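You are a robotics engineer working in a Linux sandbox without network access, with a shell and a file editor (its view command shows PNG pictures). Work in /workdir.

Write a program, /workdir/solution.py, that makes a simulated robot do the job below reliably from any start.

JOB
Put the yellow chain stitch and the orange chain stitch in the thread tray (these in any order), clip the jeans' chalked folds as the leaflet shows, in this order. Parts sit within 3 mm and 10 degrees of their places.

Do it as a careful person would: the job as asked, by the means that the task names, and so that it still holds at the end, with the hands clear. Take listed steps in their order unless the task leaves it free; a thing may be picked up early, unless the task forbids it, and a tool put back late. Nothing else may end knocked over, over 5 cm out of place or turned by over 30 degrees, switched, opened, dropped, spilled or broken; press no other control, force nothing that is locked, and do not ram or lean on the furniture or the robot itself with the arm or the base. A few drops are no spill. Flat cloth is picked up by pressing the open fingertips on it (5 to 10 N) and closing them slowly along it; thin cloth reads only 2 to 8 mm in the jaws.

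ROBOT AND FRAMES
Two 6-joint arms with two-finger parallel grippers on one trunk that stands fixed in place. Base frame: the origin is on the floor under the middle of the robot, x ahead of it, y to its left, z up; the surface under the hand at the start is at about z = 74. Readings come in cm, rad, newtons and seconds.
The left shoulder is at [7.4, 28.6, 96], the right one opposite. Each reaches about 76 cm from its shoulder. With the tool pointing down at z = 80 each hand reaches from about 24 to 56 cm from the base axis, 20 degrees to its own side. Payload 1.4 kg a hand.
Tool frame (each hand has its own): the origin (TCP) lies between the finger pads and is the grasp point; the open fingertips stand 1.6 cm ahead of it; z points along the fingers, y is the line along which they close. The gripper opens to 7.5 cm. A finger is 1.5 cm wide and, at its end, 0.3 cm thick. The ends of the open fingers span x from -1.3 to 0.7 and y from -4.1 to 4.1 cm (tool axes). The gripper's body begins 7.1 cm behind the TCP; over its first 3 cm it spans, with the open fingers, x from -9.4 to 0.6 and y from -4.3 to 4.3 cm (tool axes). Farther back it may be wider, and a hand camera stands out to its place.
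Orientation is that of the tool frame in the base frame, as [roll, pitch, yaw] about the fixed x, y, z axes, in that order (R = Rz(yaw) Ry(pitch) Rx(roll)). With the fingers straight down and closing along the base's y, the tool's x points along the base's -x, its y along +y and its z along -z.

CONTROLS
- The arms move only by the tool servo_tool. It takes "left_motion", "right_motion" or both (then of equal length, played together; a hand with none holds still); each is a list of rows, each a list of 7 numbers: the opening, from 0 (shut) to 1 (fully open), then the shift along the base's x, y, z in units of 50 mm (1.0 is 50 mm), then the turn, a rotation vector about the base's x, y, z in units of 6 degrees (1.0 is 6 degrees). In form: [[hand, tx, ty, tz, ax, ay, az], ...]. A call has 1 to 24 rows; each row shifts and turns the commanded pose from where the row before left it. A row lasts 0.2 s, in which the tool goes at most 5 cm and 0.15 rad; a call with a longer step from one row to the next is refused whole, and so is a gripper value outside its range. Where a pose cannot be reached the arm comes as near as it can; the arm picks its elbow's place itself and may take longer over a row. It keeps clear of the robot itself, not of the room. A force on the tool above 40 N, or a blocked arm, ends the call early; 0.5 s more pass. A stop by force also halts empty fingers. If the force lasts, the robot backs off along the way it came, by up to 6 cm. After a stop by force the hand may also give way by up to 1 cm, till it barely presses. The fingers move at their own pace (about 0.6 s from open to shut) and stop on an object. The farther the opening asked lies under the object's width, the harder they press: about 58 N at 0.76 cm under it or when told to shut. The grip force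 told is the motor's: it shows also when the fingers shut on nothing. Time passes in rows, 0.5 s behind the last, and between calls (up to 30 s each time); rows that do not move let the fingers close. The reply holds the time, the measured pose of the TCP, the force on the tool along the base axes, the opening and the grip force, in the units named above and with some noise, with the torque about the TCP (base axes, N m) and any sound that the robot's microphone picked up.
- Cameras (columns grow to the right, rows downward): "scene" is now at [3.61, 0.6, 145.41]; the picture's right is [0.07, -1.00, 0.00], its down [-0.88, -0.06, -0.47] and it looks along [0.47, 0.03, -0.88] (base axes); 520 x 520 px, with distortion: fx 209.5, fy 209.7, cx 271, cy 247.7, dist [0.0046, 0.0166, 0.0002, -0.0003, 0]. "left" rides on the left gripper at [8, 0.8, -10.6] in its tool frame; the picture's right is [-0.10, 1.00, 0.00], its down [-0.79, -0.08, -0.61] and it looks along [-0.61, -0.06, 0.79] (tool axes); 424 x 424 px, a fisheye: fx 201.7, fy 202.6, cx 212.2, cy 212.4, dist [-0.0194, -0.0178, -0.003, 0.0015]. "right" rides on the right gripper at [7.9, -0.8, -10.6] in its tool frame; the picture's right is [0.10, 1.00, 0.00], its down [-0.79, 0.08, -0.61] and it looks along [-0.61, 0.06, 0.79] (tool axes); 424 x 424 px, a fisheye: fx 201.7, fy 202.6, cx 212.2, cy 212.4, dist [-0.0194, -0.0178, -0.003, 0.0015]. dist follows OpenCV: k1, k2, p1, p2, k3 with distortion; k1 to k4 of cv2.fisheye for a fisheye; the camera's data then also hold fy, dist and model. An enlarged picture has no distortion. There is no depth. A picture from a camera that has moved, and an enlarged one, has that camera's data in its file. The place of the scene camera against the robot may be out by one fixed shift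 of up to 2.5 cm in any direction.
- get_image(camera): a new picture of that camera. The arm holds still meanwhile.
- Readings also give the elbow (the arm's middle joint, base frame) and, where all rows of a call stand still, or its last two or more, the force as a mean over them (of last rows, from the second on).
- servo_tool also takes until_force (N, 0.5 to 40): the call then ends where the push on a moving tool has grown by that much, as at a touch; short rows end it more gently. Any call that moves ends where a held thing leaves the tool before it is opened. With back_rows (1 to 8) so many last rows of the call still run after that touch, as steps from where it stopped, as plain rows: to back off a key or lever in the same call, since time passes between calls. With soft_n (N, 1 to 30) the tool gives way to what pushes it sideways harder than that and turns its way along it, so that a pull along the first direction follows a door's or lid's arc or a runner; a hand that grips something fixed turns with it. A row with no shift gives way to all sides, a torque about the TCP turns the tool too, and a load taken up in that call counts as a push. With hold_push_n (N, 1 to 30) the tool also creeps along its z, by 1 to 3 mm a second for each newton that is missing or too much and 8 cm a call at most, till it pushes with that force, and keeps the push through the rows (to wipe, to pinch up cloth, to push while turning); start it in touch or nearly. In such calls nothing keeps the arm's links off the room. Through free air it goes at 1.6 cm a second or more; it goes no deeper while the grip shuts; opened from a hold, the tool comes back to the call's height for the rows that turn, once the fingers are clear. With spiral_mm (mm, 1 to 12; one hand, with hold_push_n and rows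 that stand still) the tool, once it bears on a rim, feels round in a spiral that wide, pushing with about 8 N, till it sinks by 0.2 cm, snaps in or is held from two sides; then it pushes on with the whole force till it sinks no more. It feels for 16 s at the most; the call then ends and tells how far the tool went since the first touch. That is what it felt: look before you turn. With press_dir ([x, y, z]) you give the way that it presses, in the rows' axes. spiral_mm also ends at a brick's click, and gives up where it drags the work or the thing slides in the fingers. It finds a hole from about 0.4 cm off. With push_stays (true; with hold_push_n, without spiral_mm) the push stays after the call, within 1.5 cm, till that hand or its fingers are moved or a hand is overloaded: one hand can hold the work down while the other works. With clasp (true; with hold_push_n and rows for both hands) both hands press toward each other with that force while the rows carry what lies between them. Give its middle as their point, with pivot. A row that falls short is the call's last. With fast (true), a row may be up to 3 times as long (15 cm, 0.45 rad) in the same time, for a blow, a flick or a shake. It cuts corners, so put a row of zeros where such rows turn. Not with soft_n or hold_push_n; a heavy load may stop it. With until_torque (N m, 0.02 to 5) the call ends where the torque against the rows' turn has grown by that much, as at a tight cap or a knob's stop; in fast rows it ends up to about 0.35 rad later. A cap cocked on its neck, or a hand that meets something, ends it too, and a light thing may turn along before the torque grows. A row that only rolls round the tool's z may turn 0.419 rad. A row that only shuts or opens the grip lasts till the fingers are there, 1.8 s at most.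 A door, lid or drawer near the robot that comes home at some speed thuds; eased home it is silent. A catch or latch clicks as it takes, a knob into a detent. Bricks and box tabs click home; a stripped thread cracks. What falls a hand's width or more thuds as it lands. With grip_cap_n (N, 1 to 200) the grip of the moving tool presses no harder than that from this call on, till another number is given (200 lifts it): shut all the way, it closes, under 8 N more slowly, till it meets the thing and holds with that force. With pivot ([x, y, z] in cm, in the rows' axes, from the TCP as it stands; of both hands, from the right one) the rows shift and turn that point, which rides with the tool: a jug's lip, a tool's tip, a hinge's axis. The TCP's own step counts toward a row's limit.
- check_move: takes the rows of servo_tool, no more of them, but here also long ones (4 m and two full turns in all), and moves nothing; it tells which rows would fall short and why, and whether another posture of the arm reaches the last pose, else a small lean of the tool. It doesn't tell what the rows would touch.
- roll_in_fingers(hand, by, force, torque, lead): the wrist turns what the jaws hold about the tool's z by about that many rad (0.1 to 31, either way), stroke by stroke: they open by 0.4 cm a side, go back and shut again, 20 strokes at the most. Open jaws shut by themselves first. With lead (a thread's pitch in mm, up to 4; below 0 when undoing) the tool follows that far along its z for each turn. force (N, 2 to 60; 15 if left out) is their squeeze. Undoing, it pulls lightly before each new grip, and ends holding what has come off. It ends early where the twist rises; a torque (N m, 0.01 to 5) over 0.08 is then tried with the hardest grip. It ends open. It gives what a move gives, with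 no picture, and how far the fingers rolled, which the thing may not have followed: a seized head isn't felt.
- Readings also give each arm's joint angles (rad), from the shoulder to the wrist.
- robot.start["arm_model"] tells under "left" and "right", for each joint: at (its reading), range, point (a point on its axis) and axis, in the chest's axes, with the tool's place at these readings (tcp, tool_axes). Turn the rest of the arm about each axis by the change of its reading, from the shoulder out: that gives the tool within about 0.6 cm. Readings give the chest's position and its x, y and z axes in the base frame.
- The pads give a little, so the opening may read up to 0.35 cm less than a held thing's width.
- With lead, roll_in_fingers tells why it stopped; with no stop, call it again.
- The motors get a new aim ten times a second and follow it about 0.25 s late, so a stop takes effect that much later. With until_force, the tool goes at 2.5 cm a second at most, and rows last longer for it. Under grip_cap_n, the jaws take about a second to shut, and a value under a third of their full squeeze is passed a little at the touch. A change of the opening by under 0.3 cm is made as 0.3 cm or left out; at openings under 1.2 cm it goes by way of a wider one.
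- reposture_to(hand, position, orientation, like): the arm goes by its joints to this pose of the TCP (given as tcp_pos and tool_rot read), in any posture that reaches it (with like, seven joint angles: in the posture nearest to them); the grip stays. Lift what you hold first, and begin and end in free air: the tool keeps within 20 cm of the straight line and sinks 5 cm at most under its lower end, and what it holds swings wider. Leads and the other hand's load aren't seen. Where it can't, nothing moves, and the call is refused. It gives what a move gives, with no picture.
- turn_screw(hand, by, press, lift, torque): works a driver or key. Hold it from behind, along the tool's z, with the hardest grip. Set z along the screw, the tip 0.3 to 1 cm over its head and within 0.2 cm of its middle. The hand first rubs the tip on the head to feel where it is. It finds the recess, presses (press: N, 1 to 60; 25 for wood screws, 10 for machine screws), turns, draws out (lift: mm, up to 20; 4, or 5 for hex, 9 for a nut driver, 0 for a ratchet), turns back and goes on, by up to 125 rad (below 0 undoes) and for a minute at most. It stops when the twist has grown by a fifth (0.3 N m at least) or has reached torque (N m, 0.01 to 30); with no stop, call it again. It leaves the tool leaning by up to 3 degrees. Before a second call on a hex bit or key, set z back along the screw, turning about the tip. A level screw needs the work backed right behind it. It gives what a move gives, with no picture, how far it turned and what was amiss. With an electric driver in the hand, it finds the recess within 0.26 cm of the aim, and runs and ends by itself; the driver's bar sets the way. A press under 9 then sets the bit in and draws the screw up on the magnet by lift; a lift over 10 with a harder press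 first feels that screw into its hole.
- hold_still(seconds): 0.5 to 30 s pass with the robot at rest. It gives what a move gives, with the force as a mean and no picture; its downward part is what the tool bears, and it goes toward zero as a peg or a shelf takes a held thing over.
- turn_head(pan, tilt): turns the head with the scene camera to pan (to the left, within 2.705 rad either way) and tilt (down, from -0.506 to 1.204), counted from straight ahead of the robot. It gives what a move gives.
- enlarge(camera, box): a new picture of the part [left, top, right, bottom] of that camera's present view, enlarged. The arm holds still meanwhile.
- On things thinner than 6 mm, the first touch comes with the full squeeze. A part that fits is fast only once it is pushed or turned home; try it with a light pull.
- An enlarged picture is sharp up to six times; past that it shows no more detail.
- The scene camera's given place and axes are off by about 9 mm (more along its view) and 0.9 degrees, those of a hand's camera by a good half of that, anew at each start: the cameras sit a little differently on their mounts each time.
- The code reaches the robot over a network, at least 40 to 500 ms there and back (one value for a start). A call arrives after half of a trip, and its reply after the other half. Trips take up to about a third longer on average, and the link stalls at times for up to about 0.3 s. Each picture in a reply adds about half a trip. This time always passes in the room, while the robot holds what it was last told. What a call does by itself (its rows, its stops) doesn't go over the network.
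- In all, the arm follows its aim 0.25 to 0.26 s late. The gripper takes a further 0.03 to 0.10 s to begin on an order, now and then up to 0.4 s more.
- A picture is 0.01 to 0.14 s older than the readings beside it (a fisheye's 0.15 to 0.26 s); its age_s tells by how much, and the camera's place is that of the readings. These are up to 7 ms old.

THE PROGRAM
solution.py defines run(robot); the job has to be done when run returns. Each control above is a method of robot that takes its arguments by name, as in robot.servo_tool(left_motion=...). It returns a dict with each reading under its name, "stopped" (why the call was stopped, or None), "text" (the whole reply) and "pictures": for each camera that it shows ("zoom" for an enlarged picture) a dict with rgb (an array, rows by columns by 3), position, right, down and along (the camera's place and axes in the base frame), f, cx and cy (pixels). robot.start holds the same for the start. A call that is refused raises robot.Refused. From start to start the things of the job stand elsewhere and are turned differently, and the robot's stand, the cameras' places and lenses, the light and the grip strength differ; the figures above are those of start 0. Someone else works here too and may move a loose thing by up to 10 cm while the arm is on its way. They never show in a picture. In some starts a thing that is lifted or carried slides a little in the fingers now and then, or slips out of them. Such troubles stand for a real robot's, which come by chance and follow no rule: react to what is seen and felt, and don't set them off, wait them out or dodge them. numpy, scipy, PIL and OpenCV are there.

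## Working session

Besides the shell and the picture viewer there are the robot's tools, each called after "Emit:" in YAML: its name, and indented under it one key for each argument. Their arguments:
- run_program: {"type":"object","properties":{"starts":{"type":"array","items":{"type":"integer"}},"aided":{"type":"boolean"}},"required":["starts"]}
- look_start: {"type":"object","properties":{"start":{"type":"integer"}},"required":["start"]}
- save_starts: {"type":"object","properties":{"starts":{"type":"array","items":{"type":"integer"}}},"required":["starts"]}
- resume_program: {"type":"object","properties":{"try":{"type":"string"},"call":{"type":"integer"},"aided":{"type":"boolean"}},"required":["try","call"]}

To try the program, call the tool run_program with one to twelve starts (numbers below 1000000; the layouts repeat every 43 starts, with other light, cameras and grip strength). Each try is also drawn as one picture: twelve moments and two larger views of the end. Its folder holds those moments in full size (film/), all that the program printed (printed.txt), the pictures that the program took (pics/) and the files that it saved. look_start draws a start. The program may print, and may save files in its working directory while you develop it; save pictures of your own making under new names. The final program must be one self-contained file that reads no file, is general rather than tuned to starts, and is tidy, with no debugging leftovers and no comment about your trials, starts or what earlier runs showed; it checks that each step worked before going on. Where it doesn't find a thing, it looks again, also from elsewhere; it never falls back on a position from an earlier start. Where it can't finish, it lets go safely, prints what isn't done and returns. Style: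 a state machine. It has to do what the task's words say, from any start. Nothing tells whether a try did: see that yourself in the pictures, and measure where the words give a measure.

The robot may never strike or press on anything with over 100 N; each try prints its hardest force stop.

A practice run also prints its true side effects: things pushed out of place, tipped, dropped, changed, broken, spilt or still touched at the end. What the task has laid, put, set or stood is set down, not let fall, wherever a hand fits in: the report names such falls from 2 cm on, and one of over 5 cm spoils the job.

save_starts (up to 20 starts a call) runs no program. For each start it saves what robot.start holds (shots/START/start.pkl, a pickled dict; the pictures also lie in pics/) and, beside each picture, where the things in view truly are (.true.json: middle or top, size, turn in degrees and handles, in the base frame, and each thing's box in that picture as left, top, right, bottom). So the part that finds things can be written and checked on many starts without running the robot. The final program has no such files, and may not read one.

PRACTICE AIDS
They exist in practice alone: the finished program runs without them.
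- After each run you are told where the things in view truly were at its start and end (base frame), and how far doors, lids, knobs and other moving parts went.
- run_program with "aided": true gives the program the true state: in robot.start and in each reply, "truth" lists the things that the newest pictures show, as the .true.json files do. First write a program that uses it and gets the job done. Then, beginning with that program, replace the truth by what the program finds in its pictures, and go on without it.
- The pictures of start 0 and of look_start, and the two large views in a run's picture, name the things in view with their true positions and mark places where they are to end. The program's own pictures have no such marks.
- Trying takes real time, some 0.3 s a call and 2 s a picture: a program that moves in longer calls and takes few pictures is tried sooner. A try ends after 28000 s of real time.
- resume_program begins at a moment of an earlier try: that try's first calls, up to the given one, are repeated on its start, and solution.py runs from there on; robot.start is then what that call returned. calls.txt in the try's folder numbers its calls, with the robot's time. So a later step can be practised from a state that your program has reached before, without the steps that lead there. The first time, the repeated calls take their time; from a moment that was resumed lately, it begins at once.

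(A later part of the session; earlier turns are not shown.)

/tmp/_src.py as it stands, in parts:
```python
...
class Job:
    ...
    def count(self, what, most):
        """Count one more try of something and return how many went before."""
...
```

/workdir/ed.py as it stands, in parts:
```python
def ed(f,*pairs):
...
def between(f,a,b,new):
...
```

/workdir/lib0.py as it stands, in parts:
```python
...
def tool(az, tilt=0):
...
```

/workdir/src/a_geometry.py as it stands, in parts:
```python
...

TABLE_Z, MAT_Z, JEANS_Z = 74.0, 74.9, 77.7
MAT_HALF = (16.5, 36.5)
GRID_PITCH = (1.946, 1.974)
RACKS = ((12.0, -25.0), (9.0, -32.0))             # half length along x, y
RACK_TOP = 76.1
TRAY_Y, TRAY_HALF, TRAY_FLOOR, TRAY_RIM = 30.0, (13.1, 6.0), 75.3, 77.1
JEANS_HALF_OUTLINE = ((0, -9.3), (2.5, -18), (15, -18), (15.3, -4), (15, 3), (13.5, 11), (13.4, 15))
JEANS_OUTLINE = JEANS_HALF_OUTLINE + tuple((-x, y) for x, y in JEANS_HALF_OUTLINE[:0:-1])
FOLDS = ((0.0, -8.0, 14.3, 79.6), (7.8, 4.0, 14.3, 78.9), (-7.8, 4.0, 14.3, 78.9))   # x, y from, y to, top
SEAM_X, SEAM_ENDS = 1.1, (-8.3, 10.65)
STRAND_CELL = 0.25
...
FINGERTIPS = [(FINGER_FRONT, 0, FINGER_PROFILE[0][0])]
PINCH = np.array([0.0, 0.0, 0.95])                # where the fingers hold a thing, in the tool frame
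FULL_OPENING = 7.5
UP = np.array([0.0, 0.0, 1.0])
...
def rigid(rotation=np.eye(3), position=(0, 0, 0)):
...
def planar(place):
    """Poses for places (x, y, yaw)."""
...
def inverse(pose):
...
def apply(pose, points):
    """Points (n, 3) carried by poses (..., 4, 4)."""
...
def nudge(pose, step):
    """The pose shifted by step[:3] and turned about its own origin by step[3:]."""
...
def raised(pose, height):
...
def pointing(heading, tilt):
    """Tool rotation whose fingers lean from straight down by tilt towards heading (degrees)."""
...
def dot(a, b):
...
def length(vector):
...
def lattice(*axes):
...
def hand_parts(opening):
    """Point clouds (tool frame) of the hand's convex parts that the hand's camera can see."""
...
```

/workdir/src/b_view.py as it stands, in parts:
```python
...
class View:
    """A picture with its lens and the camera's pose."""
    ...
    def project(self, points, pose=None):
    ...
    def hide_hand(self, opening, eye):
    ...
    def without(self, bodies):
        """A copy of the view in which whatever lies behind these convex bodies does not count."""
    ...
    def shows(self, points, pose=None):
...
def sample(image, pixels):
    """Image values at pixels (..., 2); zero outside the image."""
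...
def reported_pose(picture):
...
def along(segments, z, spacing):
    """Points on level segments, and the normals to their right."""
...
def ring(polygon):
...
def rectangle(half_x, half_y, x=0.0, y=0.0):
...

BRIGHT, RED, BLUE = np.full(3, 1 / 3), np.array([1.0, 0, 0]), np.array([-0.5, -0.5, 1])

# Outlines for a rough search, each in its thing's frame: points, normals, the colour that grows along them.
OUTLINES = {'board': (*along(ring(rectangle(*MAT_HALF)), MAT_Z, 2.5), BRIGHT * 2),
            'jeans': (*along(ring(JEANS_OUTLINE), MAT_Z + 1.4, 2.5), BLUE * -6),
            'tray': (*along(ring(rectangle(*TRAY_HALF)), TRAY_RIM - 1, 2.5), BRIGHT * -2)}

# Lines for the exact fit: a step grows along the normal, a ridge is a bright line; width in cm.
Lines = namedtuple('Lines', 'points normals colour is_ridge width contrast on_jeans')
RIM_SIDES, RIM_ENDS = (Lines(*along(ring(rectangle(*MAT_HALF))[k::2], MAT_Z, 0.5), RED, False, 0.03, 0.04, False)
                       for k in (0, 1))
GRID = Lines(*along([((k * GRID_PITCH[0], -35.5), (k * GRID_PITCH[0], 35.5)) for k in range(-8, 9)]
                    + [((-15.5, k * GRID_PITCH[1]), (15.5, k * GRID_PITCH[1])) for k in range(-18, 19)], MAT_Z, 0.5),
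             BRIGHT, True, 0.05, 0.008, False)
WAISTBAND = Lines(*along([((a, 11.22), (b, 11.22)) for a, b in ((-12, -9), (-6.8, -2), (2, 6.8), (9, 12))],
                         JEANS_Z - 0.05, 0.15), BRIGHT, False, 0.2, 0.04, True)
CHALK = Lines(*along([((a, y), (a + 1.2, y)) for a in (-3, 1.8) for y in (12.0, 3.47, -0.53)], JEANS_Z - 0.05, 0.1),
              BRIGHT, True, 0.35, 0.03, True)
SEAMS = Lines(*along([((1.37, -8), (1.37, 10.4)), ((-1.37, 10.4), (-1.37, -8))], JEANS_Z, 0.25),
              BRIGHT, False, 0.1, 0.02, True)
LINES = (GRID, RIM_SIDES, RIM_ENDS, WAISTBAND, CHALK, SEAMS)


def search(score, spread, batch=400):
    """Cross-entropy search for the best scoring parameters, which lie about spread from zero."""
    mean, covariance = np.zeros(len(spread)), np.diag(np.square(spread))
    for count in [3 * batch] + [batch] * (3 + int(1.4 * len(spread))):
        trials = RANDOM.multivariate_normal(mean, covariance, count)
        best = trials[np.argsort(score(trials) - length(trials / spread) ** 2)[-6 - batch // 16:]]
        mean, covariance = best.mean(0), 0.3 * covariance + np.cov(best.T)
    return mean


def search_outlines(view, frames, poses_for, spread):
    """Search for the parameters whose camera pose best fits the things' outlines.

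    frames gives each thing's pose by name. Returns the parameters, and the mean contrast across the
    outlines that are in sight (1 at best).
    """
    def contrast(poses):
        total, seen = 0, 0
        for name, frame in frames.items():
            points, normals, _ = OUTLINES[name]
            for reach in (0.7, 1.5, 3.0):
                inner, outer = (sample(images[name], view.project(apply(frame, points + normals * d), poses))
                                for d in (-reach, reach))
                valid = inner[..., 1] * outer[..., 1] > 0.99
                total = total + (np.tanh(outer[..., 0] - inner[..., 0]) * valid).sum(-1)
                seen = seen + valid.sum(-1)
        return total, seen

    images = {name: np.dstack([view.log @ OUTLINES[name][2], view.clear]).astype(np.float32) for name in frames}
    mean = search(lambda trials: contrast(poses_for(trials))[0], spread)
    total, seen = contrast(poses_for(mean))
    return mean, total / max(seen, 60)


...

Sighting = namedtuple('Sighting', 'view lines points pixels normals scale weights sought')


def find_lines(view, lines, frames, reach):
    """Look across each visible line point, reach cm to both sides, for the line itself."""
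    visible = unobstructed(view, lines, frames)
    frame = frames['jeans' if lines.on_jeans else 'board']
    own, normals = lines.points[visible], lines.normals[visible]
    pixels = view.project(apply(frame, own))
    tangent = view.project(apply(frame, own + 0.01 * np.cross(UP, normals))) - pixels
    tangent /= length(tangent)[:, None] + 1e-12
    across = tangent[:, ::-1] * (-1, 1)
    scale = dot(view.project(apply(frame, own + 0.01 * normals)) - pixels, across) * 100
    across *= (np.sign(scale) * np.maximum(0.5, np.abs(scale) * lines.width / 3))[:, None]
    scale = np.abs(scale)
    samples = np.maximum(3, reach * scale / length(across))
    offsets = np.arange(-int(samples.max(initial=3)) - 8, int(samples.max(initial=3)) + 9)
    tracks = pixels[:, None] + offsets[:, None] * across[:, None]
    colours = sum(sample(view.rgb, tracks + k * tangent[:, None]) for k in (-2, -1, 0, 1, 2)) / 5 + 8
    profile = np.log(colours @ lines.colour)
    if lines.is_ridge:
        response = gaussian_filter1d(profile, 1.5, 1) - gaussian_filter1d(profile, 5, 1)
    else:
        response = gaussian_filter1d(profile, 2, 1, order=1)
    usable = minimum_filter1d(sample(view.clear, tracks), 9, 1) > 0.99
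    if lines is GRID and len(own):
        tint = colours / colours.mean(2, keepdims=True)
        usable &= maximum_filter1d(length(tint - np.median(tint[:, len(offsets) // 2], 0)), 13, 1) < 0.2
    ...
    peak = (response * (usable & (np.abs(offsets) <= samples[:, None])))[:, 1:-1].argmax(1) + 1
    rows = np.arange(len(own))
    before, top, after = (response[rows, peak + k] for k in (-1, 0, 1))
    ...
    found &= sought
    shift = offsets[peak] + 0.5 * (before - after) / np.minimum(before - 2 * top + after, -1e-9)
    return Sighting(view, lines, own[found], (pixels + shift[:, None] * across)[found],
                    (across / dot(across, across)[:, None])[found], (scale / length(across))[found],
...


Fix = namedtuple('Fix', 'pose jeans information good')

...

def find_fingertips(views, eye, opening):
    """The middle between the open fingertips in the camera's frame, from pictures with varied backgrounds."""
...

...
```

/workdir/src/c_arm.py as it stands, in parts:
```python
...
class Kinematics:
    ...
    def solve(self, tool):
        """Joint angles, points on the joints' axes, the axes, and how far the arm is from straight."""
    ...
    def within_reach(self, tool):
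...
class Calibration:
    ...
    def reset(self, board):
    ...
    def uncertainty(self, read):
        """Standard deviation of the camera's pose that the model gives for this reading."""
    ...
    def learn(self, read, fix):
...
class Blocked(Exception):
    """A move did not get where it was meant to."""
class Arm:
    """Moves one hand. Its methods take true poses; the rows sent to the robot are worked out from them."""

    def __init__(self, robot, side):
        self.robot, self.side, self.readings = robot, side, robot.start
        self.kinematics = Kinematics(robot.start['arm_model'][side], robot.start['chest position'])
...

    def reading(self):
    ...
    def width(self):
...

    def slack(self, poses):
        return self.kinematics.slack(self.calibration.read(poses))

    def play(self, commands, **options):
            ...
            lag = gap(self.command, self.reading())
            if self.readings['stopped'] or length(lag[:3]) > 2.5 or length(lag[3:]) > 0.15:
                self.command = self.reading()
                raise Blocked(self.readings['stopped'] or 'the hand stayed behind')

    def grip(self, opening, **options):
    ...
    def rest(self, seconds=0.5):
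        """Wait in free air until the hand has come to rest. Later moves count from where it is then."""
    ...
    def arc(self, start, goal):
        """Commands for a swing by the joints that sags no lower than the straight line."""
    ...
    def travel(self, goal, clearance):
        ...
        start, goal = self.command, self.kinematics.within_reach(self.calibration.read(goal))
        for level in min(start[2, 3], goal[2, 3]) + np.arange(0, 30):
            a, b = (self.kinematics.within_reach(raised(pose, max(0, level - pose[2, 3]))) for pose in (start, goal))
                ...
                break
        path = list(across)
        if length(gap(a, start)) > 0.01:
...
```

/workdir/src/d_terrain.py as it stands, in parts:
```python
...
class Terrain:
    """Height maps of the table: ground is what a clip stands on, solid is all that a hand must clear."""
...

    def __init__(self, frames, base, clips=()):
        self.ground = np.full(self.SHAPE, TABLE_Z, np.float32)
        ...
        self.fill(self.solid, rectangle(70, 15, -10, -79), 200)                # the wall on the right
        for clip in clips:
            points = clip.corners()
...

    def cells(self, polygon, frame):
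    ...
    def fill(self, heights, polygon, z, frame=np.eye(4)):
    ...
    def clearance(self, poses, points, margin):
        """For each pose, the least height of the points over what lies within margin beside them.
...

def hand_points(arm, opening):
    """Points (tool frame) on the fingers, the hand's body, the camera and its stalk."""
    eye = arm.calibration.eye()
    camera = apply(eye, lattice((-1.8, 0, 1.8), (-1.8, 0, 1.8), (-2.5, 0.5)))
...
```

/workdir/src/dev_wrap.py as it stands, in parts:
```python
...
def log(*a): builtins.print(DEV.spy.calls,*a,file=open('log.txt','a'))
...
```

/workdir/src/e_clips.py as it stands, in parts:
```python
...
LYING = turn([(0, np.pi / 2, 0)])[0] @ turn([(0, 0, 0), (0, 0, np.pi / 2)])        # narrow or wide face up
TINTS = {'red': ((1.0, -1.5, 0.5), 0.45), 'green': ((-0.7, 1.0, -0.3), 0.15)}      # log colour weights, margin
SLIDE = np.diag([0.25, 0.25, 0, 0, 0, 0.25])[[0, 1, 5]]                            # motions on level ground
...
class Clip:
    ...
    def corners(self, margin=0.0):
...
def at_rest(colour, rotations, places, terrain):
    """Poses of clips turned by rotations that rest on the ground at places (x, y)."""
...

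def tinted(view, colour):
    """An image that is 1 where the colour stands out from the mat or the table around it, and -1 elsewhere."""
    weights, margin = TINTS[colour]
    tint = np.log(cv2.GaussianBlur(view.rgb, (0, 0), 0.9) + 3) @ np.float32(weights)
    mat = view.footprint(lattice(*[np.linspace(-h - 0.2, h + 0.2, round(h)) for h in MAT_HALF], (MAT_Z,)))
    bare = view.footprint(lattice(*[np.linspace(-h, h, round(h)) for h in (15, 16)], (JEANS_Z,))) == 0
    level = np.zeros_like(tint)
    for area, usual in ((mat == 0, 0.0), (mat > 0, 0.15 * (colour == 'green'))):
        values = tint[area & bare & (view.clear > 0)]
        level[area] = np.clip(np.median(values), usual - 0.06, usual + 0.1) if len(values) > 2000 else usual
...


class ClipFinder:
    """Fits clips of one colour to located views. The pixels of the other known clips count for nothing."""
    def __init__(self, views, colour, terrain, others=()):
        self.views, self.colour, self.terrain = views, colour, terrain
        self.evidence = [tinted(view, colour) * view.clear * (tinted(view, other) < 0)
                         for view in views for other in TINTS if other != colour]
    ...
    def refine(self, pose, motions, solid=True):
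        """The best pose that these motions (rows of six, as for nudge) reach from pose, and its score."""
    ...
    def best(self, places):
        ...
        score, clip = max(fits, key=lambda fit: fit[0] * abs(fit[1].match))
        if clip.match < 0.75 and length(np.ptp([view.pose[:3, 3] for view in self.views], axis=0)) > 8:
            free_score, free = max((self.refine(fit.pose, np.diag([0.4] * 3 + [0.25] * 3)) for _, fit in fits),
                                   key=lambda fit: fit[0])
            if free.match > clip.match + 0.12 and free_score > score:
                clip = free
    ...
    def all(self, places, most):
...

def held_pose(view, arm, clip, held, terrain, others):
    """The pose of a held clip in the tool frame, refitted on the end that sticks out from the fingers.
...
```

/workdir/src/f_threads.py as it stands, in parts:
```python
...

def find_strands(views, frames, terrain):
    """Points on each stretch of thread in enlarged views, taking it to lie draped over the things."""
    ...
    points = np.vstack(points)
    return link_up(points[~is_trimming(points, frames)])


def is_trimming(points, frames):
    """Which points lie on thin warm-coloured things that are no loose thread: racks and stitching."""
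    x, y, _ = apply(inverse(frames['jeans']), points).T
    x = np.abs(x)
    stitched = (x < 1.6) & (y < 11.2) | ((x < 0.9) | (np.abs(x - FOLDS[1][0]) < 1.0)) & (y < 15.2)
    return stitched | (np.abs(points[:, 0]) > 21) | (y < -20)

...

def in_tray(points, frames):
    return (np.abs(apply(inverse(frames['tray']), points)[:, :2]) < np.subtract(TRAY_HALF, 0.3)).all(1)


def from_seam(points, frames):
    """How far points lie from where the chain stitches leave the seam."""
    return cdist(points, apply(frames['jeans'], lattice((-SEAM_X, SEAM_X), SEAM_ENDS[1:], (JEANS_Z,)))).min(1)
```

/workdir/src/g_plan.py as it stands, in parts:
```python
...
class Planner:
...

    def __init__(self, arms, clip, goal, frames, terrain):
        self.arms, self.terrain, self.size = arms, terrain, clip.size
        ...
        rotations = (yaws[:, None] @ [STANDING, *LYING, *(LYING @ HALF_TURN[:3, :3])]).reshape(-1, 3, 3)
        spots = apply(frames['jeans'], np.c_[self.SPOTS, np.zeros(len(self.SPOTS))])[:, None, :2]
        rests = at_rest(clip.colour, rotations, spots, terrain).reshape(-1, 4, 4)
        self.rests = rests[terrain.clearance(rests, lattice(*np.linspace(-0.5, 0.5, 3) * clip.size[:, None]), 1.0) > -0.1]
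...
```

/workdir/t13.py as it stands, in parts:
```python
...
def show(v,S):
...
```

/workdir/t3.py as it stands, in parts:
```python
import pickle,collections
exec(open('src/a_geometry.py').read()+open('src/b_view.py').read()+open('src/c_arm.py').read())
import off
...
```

View /workdir/m2.png

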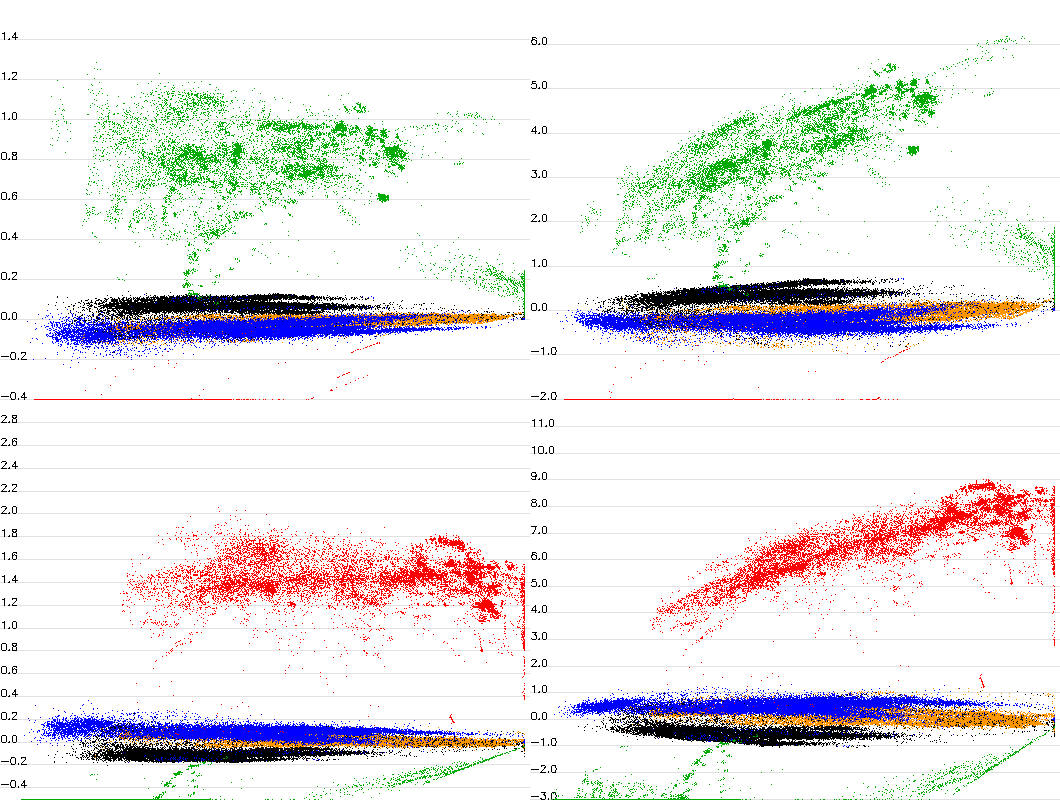

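```bash
cd /workdir && cp -r src src_v1 && cat ed.py && python - <<'E'
from ed import *
# ---------------- geometry
ed('a_geometry.py',"""TABLE_Z, MAT_Z, JEANS_Z = 74.0, 74.9, 77.7
""","""TABLE_Z, MAT_Z, JEANS_Z = 74.0, 74.9, 77.7
WALL_Y = -64.0
""")
# ---------------- view
between('b_view.py',"BRIGHT, RED, BLUE =","def search(score",'''BRIGHT, RED, BLUE = np.full(3, 1 / 3), np.array([1.0, 0, 0]), np.array([-0.5, -0.5, 1])

# Outlines for a rough search: points, normals, and the colour that grows along the normals.
Outline = namedtuple('Outline', 'points normals colour')
MAT_OUTLINE = Outline(*along(ring(rectangle(*MAT_HALF)), MAT_Z, 2.5), BRIGHT * 2)
JEANS_OUTLINE = Outline(*along(ring(JEANS_SHAPE), MAT_Z + 1.4, 2.5), BLUE * -6)
TRAY_OUTLINE = Outline(*along(ring(rectangle(*TRAY_HALF)), TRAY_RIM - 1, 2.5), BRIGHT * -2)

# Lines for the exact fit: a step grows along the normal, a ridge is a bright line; width in cm.
Lines = namedtuple('Lines', 'points normals colour is_ridge width contrast on_jeans')
RIM_SIDES, RIM_ENDS = (Lines(*along(ring(rectangle(*MAT_HALF))[k::2], MAT_Z, 0.5), RED, False, 0.03, 0.04, False)
                       for k in (0, 1))
GRID = Lines(*along([((k * GRID_PITCH[0], -35.5), (k * GRID_PITCH[0], 35.5)) for k in range(-8, 9)]
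                    + [((-15.5, k * GRID_PITCH[1]), (15.5, k * GRID_PITCH[1])) for k in range(-18, 19)], MAT_Z, 0.5),
             BRIGHT, True, 0.05, 0.008, False)
WAISTBAND = Lines(*along([((a, 11.26), (b, 11.26)) for a, b in ((-12, -9), (-6.8, -2), (2, 6.8), (9, 12))],
                         JEANS_Z - 0.05, 0.15), BRIGHT, False, 0.2, 0.04, True)
CHALK = Lines(*along([((a, y), (a + 1.2, y)) for a in (-3, 1.8) for y in (12.0, 3.47, -0.53)], JEANS_Z - 0.05, 0.1),
              BRIGHT, True, 0.35, 0.03, True)
LINES = (GRID, RIM_SIDES, RIM_ENDS, WAISTBAND, CHALK)


''')
between('b_view.py',"def search_outlines","Sighting = namedtuple",'''def search_outlines(view, outlines, poses_for, spread):
    """Search for the parameters whose camera pose best fits the outlines.

    Returns the parameters, and the mean contrast across the outlines that are in sight (1 at best).
    """
    def contrast(poses):
        total, seen = 0, 0
        for (points, normals, _), image in zip(outlines, images):
            for reach in (0.7, 1.5, 3.0):
                inner, outer = (sample(image, view.project(points + normals * d, poses)) for d in (-reach, reach))
                valid = inner[..., 1] * outer[..., 1] > 0.99
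                total = total + (np.tanh(outer[..., 0] - inner[..., 0]) * valid).sum(-1)
                seen = seen + valid.sum(-1)
        return total, seen

    images = [np.dstack([view.log @ outline.colour, view.clear]).astype(np.float32) for outline in outlines]
    mean = search(lambda trials: contrast(poses_for(trials))[0], spread)
    total, seen = contrast(poses_for(mean))
    return mean, total / max(seen, 60)


def unobstructed(view, lines, tray):
    """Which points of the lines the camera should see."""
    visible, camera = view.shows(lines.points), view.pose[:3, 3]
    if not lines.on_jeans:
        for share in (0.1, 0.6):
            ray = lines.points + (camera - lines.points) * share * (JEANS_Z - MAT_Z) / (camera[2] - MAT_Z)
            visible &= (np.abs(ray[:, :2] - (0, -1.5)) > (15.3, 16.6)).any(1)
            visible &= (np.abs(apply(inverse(tray), ray)[:, :2]) > TRAY_HALF).any(1)
    return visible


''')
ed('b_view.py','''def find_lines(view, lines, frames, reach):
    """Look across each visible line point, reach cm to both sides, for the line itself."""
    visible = unobstructed(view, lines, frames)
    frame = frames['jeans' if lines.on_jeans else 'board']
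    own, normals = lines.points[visible], lines.normals[visible]
    pixels = view.project(apply(frame, own))
    tangent = view.project(apply(frame, own + 0.01 * np.cross(UP, normals))) - pixels
''','''def find_lines(view, lines, tray, reach):
    """Look across each visible line point, reach cm to both sides, for the line itself."""
    visible = unobstructed(view, lines, tray)
    points, normals = lines.points[visible], lines.normals[visible]
    pixels = view.project(points)
    tangent = view.project(points + 0.01 * np.cross(UP, normals)) - pixels
''',"view.project(apply(frame, own + 0.01 * normals))","view.project(points + 0.01 * normals)","GRID and len(own)","GRID and len(points)","np.arange(len(own))","np.arange(len(points))","lines, own[found],","lines, points[found],")
between('b_view.py',"Fix = namedtuple","def find_fingertips",'''Fix = namedtuple('Fix', 'pose information good')


def fit_lines(views, spread, tray):
    """Refine the common camera pose of the views, whose standard deviation is spread, on the lines they show.

    The fix is good if a fair share of each kind of line then lies where it belongs.
    """
    def sight(reach):
        return [find_lines(view, lines, tray, reach) for view in views for lines in LINES]

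    def misfit(sighting, step):
        return dot(sighting.view.project(sighting.points, nudge(start, step)) - sighting.pixels, sighting.normals)

    start, step, stiffness = views[0].pose, np.zeros(6), np.diag(spread ** -2.0)
    for reach, tolerance in ((0.9, 0.3), (0.9, 0.15), (0.6, 0.06), (0.15, 0.0)):
        sightings = sight(reach)
        weights = np.concatenate([s.weights for s in sightings]) / 8
        noise = np.maximum(1.2, tolerance * np.concatenate([s.scale for s in sightings]))
        errors, *nearby = (np.concatenate([misfit(s, step + e) for s in sightings]) for e in 1e-4 * np.eye(7, 6, -1))
        slopes = (np.array(nearby) - errors).T * 1e4
        for _ in range(8):
            weighted = slopes.T * weights / (noise * (1 + (errors / noise) ** 2)) ** 2
            information = weighted @ slopes
            change = -np.linalg.solve(information + stiffness, weighted @ errors + stiffness @ step)
            step, errors = step + change, errors + slopes @ change
        for view in views:
            view.pose = nudge(start, step)

    tally = np.array([((np.abs(misfit(s, step)) < np.maximum(2, 0.08 * s.scale)).sum(),
                       len(s.points) if s.lines is GRID else s.sought) for s in sight(0.9)])
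    hits, sought = tally.reshape(len(views), -1, 2).sum(0).T
    good = hits.sum() > 60 and hits[0] >= 0.45 * sought[0] - 10 and (hits >= 0.35 * sought - 8).all()
    return Fix(views[0].pose, information, good)


''')
ed('a_geometry.py',"JEANS_HALF_OUTLINE = (","JEANS_SIDE = (","JEANS_OUTLINE = JEANS_HALF_OUTLINE + tuple((-x, y) for x, y in JEANS_HALF_OUTLINE[:0:-1])","JEANS_SHAPE = JEANS_SIDE + tuple((-x, y) for x, y in JEANS_SIDE[:0:-1])",
"SEAM_X, SEAM_ENDS = 1.1, (-8.3, 10.65)","SEAM_X, SEAM_END = 1.1, 10.65                     # where the chain stitches leave their seams")
# ---------------- arm
ed('c_arm.py','''    def slack(self, poses):
        return self.kinematics.slack(self.calibration.read(poses))
''','''    def joints(self, read, true):
        """Where shoulder, elbow and the wrist's two joints are, given the tool's poses as read and in truth."""
        return apply(true @ inverse(read), self.kinematics.solve(read)[1][..., 1:5, :])

    def room(self, read, true):
        """How far the hand keeps from the slab that carries the arms, and the links from the wall."""
        x, _, z = np.moveaxis(apply(read, self.BULGES), -1, 0)
        from_slab = np.maximum(x - self.SLAB_FRONT, z - self.SLAB_TOP).min(-1)
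        return np.minimum(from_slab, self.joints(read, true)[..., 1].min(-1) - self.LINK_RADIUS - WALL_Y)

    def slack(self, poses):
        read = self.calibration.read(poses)
        return np.minimum(self.kinematics.slack(read), self.room(read, poses))

    def parts(self, opening):
        """Point clouds (tool frame) of the hand's convex parts, its camera and the camera's stalk."""
        eye = self.calibration.eye()
        camera = apply(eye, lattice((-1.8, 0, 1.8), (-1.8, 0, 1.8), (-2.5, 0.5)))
        stalk = np.linspace(eye[:3, 3], (0, 0, -13), 6)[:, None] + lattice((0,), (-0.8, 0.8), (-0.8, 0.8))
        return [*hand_parts(opening), camera, stalk.reshape(-1, 3)]

    def hull(self, opening):
        return np.vstack(self.parts(opening))

    def bodies(self):
        """Point clouds of all the arm's convex parts, as it stands."""
        joints = self.joints(self.reading(), self.pose())[:, None] + corners((3.5, 3.5, 3.5))
        return [*map(np.vstack, zip(joints, joints[1:])), *(apply(self.pose(), part) for part in self.parts(self.width()))]
''','''    """Moves one hand. Its methods take true poses; the rows sent to the robot are worked out from them."""
''','''    """Moves one hand. Its methods take true poses; the rows sent to the robot are worked out from them."""
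    SLAB_FRONT, SLAB_TOP, LINK_RADIUS = 18.5, 83.5, 8.0
    BULGES = ((0, 0, 0), (-9.4, 0, -7.1), (-9.4, 0, -10.1), (-8.5, 0, -20), (9.5, 0, -11))
''','''            if self.readings['stopped'] or length(lag[:3]) > 2.5 or length(lag[3:]) > 0.15:
                self.command = self.reading()
                raise Blocked(self.readings['stopped'] or 'the hand stayed behind')
''','''            if self.readings['stopped']:
                self.command = self.reading()
                raise Blocked(self.readings['stopped'])
            if length(lag[:3]) > 2.5 or length(lag[3:]) > 0.15:
                raise Blocked('the hand stayed behind')
''')
between('c_arm.py',"        for level in min(start[2, 3]","        path = list(across)",'''        routes = []
        for level in min(start[2, 3], goal[2, 3]) + np.arange(0, 30):
            a, b = (self.kinematics.within_reach(raised(pose, max(0, level - pose[2, 3]))) for pose in (start, goal))
            read = np.array([a, *self.arc(a, b)])
            true = self.calibration.true(read)
            routes.append((min(clearance(true) - 1.2, self.room(read, true).min() + 0.3), a, read[1:], b))
            if routes[-1][0] > 0:
                break
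        _, a, across, b = max(routes, key=lambda route: route[0])
''')
# ---------------- terrain
between('d_terrain.py',"    def __init__(self, frames, base","        for clip in clips:",'''    def __init__(self, tray, clips=()):
        self.ground = np.full(self.SHAPE, TABLE_Z, np.float32)
        self.fill(self.ground, rectangle(MAT_HALF[0] + 0.5, MAT_HALF[1] + 0.5), MAT_Z)
        self.fill(self.ground, rectangle(*TRAY_HALF), TRAY_FLOOR, tray)
        self.fill(self.ground, JEANS_SHAPE, JEANS_Z)
        self.fixed = self.ground.copy()
        for half, y in RACKS:
            self.fill(self.fixed, rectangle(half, 0.15, y=y), RACK_TOP)
        self.fill(self.fixed, rectangle(*TRAY_HALF), TRAY_RIM, tray)
        self.fixed[self.cells(rectangle(*np.subtract(TRAY_HALF, 0.9)), tray)] = TRAY_FLOOR
        for x, first, last, top in FOLDS:
            self.fill(self.fixed, rectangle(0.15, (last - first) / 2, x, (first + last) / 2), top)
        self.solid = self.fixed.copy()
        self.fill(self.solid, rectangle(15, 45, 35, 25), 101)                  # the leaflet behind the board
        self.fill(self.solid, rectangle(70, 15, -10, WALL_Y - 15), 200)
''')
s=open('src/d_terrain.py').read();s=s[:s.index("\n\ndef hand_points")];open('src/d_terrain.py','w').write(s)
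# ---------------- clips
ed('e_clips.py',"TINTS = {'red': ((1.0, -1.5, 0.5), 0.45), 'green': ((-0.7, 1.0, -0.3), 0.15)}      # log colour weights, margin",
"TINTS = {'red': ((1.0, -1.5, 0.5), 0.6, 0.25), 'green': ((-0.7, 1.0, -0.3), 0.33, 0.09)}   # see tinted()")
between('e_clips.py',"def tinted","class ClipFinder",'''def tinted(view, colour):
    """An image that is 1 on this colour, -1 elsewhere, and 0 where it is too dark to tell."""
    weights, threshold, threshold_in_glare = TINTS[colour]
    rgb = cv2.GaussianBlur(view.rgb, (0, 0), 0.9)
    tint = np.log(rgb + 3) @ weights / np.interp(rgb[..., 1], (170, 255), (threshold, threshold_in_glare))
    return np.float32(np.clip(2.5 * (tint - 1), -1, 1) * np.clip(rgb.max(2) / 12 - 1, 0, 1))


''')
ed('e_clips.py',"(tinted(view, other) < 0)","(tinted(view, other) <= 0)","if clip.match < 0.75 and length","if clip.match < 0.85 and length","free.match > clip.match + 0.12","free.match > clip.match + 0.08")
s=open('src/e_clips.py').read();s=s[:s.index("def held_pose")]+'''def refit_held(views, tool, clip, terrain, others):
    """Fit a held clip anew on what sticks out from the fingers. It can slide and swivel between their pads."""
    shaded = apply(tool, corners((0.9, 1.0, 0.9)) + (0, 0, 0.3))
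    finder = ClipFinder([view.without([shaded]) for view in views], clip.colour, terrain, others)
    x, y, z = tool[:3, :3].T
    swivel = np.r_[np.cross(y, clip.position - apply(tool, [PINCH])[0]), y]
    motions = np.array([np.r_[x, 0, 0, 0], np.r_[z, 0, 0, 0], 0.3 * swivel])
    score, found = finder.refine(clip.pose, 0.2 * motions)
    if found.match < 0.75:
        wide_score, wide = finder.refine(clip.pose, 0.9 * motions)
        if wide_score > score + 0.5:
            return wide
    return found
''';open('src/e_clips.py','w').write(s)
# ---------------- threads
ed('f_threads.py',"def find_strands(views, frames, terrain)","def find_strands(views, terrain)","is_trimming(points, frames)])","is_trimming(points)])","def is_trimming(points, frames)","def is_trimming(points)",
"""    x, y, _ = apply(inverse(frames['jeans']), points).T
    x = np.abs(x)
""","""    x, y = np.abs(points[:, 0]), points[:, 1]
""","(np.abs(points[:, 0]) > 21)","(x > 21)","def in_tray(points, frames)","def in_tray(points, tray)","inverse(frames['tray'])","inverse(tray)","def from_seam(points, frames)","def from_seam(points)",
"apply(frames['jeans'], lattice((-SEAM_X, SEAM_X), SEAM_ENDS[1:], (JEANS_Z,)))","lattice((-SEAM_X, SEAM_X), (SEAM_END,), (JEANS_Z,))")
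# ---------------- plan
ed('g_plan.py',"hand_points(arm, opening)","arm.hull(opening)","goal, frames, terrain","goal, terrain","""        spots = apply(frames['jeans'], np.c_[self.SPOTS, np.zeros(len(self.SPOTS))])[:, None, :2]
        rests = at_rest(clip.colour, rotations, spots, terrain)""","""        rests = at_rest(clip.colour, rotations, np.array(self.SPOTS)[:, None], terrain)""")
E
cat > src/h_station.py <<'E'


# ---------------------------------------------------------------- the robot, and what it knows of the table

class Station:
    """Takes and locates pictures, and moves one arm at a time clear of all that is known to be on the table."""
    HEAD_POSES = ((0, 1.05), (0.25, 0.95), (-0.25, 0.95), (0, 1.2))
    TOURS = {'left': (((0, 20), 0, 10, 28), ((0, 18), -60, 10, 24), ((0, 20), 40, 25, 22), ((0, 8), -20, 30, 22),
                      ((0, 16), -90, 15, 20), ((0, 24), 20, 20, 26)),
             'right': (((0, -26), 0, 10, 28), ((0, -30), 60, 10, 24), ((0, -30), -60, 20, 24), ((-3, -20), 30, 30, 22),
                       ((0, -24), -30, 10, 20), ((5, -28), 20, 20, 26))}          # point, heading, tilt, distance
    AHEAD = np.array([43.0, 0.0, 0.0])            # the middle of the area in which the board is sought

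    def __init__(self, robot):
        self.robot = robot
        self.arms = self.left, self.right = Arm(robot, 'left'), Arm(robot, 'right')
        self.clips = []                           # the clips that stand or lie somewhere
        self.scene = None                         # the scene camera's whole view
        self.overviews = []                       # its latest enlarged views with no arm in the way
        self.adopt(planar(self.AHEAD))

    def adopt(self, board):
        """Start afresh from this pose of the board in the robot's base frame."""
        self.tray = planar((0, TRAY_Y, 0))
        self.unlocated = 0                        # hand pictures in a row that could not be located
        for arm in self.arms:
            arm.calibration.reset(board)

    def others(self, clip=None):
        return [other for other in self.clips if other is not clip]

    def terrain(self, without=None):
        return Terrain(self.tray, self.others(without))

    # ---- moving

    def go(self, arm, goal, load=None):
        """Travel to goal with the other arm out of the way. load gives the points of a held thing in the tool frame."""
        self.park(self.right if arm is self.left else self.left)
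        self.travel(arm, goal, load)

    def travel(self, arm, goal, load=None):
        terrain, points = self.terrain(), arm.hull(arm.opening)
        points = points if load is None else np.vstack([points, load])
        arm.travel(goal, lambda path: terrain.clearance(path, points, 1.0).min())

    def park(self, *arms):
        for arm in arms:
            if not arm.parked:
                side = 1 if arm is self.left else -1
                self.travel(arm, arm.calibration.true(rigid(pointing(30 * side, 15), (28, 43 * side, 101))))
                arm.parked = True

    def viewpoint(self, arm, point, heading, tilt, distance):
        """The free tool pose nearest to this heading, tilt and distance that shows point. Also how near it is."""
        options = lattice(np.arange(-120, 121, 10), np.arange(-10, 51, 5), distance + np.array([-2, 0, 3, 7]))
        rotations = pointing(options[:, 0], options[:, 1])
        ahead = arm.calibration.eye()[:3, 3] + options[:, 2:] * (-0.26, 0, 0.966)
        poses = rigid(rotations, point - (rotations @ ahead[..., None])[..., 0])
        free = (arm.slack(poses) > 0.8) & (self.terrain().clearance(poses, arm.hull(arm.opening), 1.0) > 1.5)
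        cost = (((options - (heading, tilt, distance)) / (20, 10, 3)) ** 2).sum(1) + 1e3 * ~free
        return poses[cost.argmin()], cost.min()

    def visit(self, arm, point, heading, tilt, distance):
        """Bring a hand's camera to a viewpoint; the other hand stands in where this one cannot get near."""
        options = {hand: self.viewpoint(hand, point, heading, tilt, distance) for hand in self.arms}
        arm = min(options, key=lambda hand: options[hand][1] + 25 * (hand is not arm))
        self.go(arm, options[arm][0])
        return arm

    # ---- seeing

    def enlarge(self, camera, view, points):
        """An enlarged view of the part of view that shows the points."""
        pixels, size = view.project(points), len(view.rgb)
        half = np.clip(np.ptp(pixels, axis=0).max() / 2, size / 12, size * 0.4)
        middle = np.clip((pixels.max(0) + pixels.min(0)) / 2, half, size - half)
        while view.fisheye and length(np.abs(middle - size / 2) + half) > 0.55 * size:       # stay within the lens's circle
            middle, half = middle + 0.02 * (size / 2 - middle), max(0.98 * half, size / 12)
        reply = self.robot.enlarge(camera=camera, box=[int(edge) for edge in (*(middle - half), *(middle + half))])
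        return View(reply['pictures']['zoom'], view.pose)

    def locate(self, views, spread, clips):
        """Fit the views' common pose to the board's lines, trying the grid's neighbouring squares if need be."""
        guess = views[0].pose
        bare = [view.without([clip.corners(0.3) for clip in clips]) for view in views]

        def starts():
            if spread[:3].max() + 20 * spread[3:].max() < 0.9:
                yield guess, spread
            for wide in (spread * 1.2, np.maximum(2 * spread, np.repeat([1.5, 0.03], 3))):
                step, _ = search_outlines(bare[0], (MAT_OUTLINE, JEANS_OUTLINE), lambda trials: nudge(guess, trials), wide)
                yield nudge(guess, step), wide
            for x, y in ((0, 1), (0, -1), (1, 0), (-1, 0)):
                yield planar((x * GRID_PITCH[0], y * GRID_PITCH[1], 0)) @ nudge(guess, step), wide

        for pose, prior in starts():
            for view in bare:
                view.pose = pose
            fix = fit_lines(bare, prior, self.tray)
            if fix.good:
                for view in views:
                    view.pose = fix.pose
                return fix
        return None

    def look(self, arm, *regions, held=None):
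        """The hand's whole view and enlarged views of the regions (point clouds), located; the arm learns from it."""
        arm.rest()
        read, calibration = arm.reading(), arm.calibration
        views = [View(self.robot.get_image(camera=arm.side)['pictures'][arm.side], arm.pose() @ calibration.eye())]
        views += [self.enlarge(arm.side, views[0], points) for points in regions]
        for view in views:
            view.hide_hand(arm.width(), calibration.eye())
        fix = self.locate(views, calibration.uncertainty(read), self.clips + ([held] if held else []))
        self.unlocated = 0 if fix else self.unlocated + 1
        if fix:
            calibration.learn(read, fix)
        return views

    def look_past(self, arm, points):
        """An enlarged scene view of the points in which whatever the arm hides does not count."""
        return self.enlarge('scene', self.scene, points).without(arm.bodies())

    def overview(self):
        """Park both arms, and take enlarged scene views of the clips' side, the jeans and the tray's side."""
        self.park(*self.arms)
        self.overviews = [self.enlarge('scene', self.scene, lattice((-20, 20), ys, (76,)))
                          for ys in ((-60, -16), (-22, 18), (12, 52))]
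        self.find_tray(self.overviews[-1])

    def find_board(self, attempt):
        """Find the board with the scene camera, and locate that camera on it. Tells whether that worked."""
        self.park(*self.arms)
        pan, tilt = self.HEAD_POSES[attempt % len(self.HEAD_POSES)]
        self.robot.turn_head(pan=pan, tilt=tilt)
        picture = self.robot.get_image(camera='scene')['pictures']['scene']
        camera = reported_pose(picture)
        table = self.enlarge('scene', View(picture, camera), lattice((20, 70), (-60, 50), (MAT_Z,)))
        place, contrast = search_outlines(table, (MAT_OUTLINE, JEANS_OUTLINE),
                                          lambda trials: inverse(planar(trials + self.AHEAD)) @ camera, np.array([10, 12, 0.1]))
        self.adopt(planar(place + self.AHEAD))
        self.scene = View(picture, inverse(planar(place + self.AHEAD)) @ camera)
        if contrast < 0.25:
            return False
        table.pose = self.scene.pose
        self.overview()
        fix = self.locate([table, *self.overviews], np.repeat([1.5, 0.02], 3), [])
        if fix:
            self.scene.pose = fix.pose
        return bool(fix)

    def find_tray(self, view):
        """Search a view for the tray's outline, and take its place from there if it has been moved."""
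        finds = [search_outlines(view, [TRAY_OUTLINE], lambda trials: inverse(self.tray @ planar(trials)) @ view.pose,
                                 np.array(spread)) for spread in ((0.5, 0.5, 0.02), (6, 6, 0.3))]
        place, contrast = finds[int(finds[1][1] > finds[0][1] + 0.15)]
        if contrast > 0.3 and length(place * (1, 1, 13)) > 1.5:
            self.tray = self.tray @ planar(place)

    def calibrate(self, arm):
        """Look at the board from several sides until the arm's readings can be trusted. Tells whether they can."""
        calibration, fingers = arm.calibration, []
        arm.opening = FULL_OPENING
        for (x, y), *direction in self.TOURS[arm.side]:
            point = np.array([x, y, MAT_Z])
            self.go(arm, self.viewpoint(arm, point, *direction)[0])
            whole = self.look(arm, point + corners((9, 9, 0)))[0]
            if len(fingers) < 2:
                fingers.append(self.enlarge(arm.side, View(whole.picture, calibration.nominal_eye),
                                            FINGERTIPS + corners((0, 5.5, 0))))
                calibration.tips = find_fingertips(fingers, calibration.nominal_eye, arm.width())
            if len(calibration.sightings) >= 4:
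                return True
        return False
E
```

```text
def ed(f,*pairs):
    f='/workdir/src/'+f;s=open(f).read()
    for a,b in zip(pairs[::2],pairs[1::2]):
        assert s.count(a)==1,(s.count(a),a)
        s=s.replace(a,b)
    open(f,'w').write(s)
def between(f,a,b,new):
    f='/workdir/src/'+f;s=open(f).read();assert s.count(a)==1,a
    i=s.index(a);j=s.index(b,i+1) if b else len(s)
    open(f,'w').write(s[:i]+new+s[j:])
```

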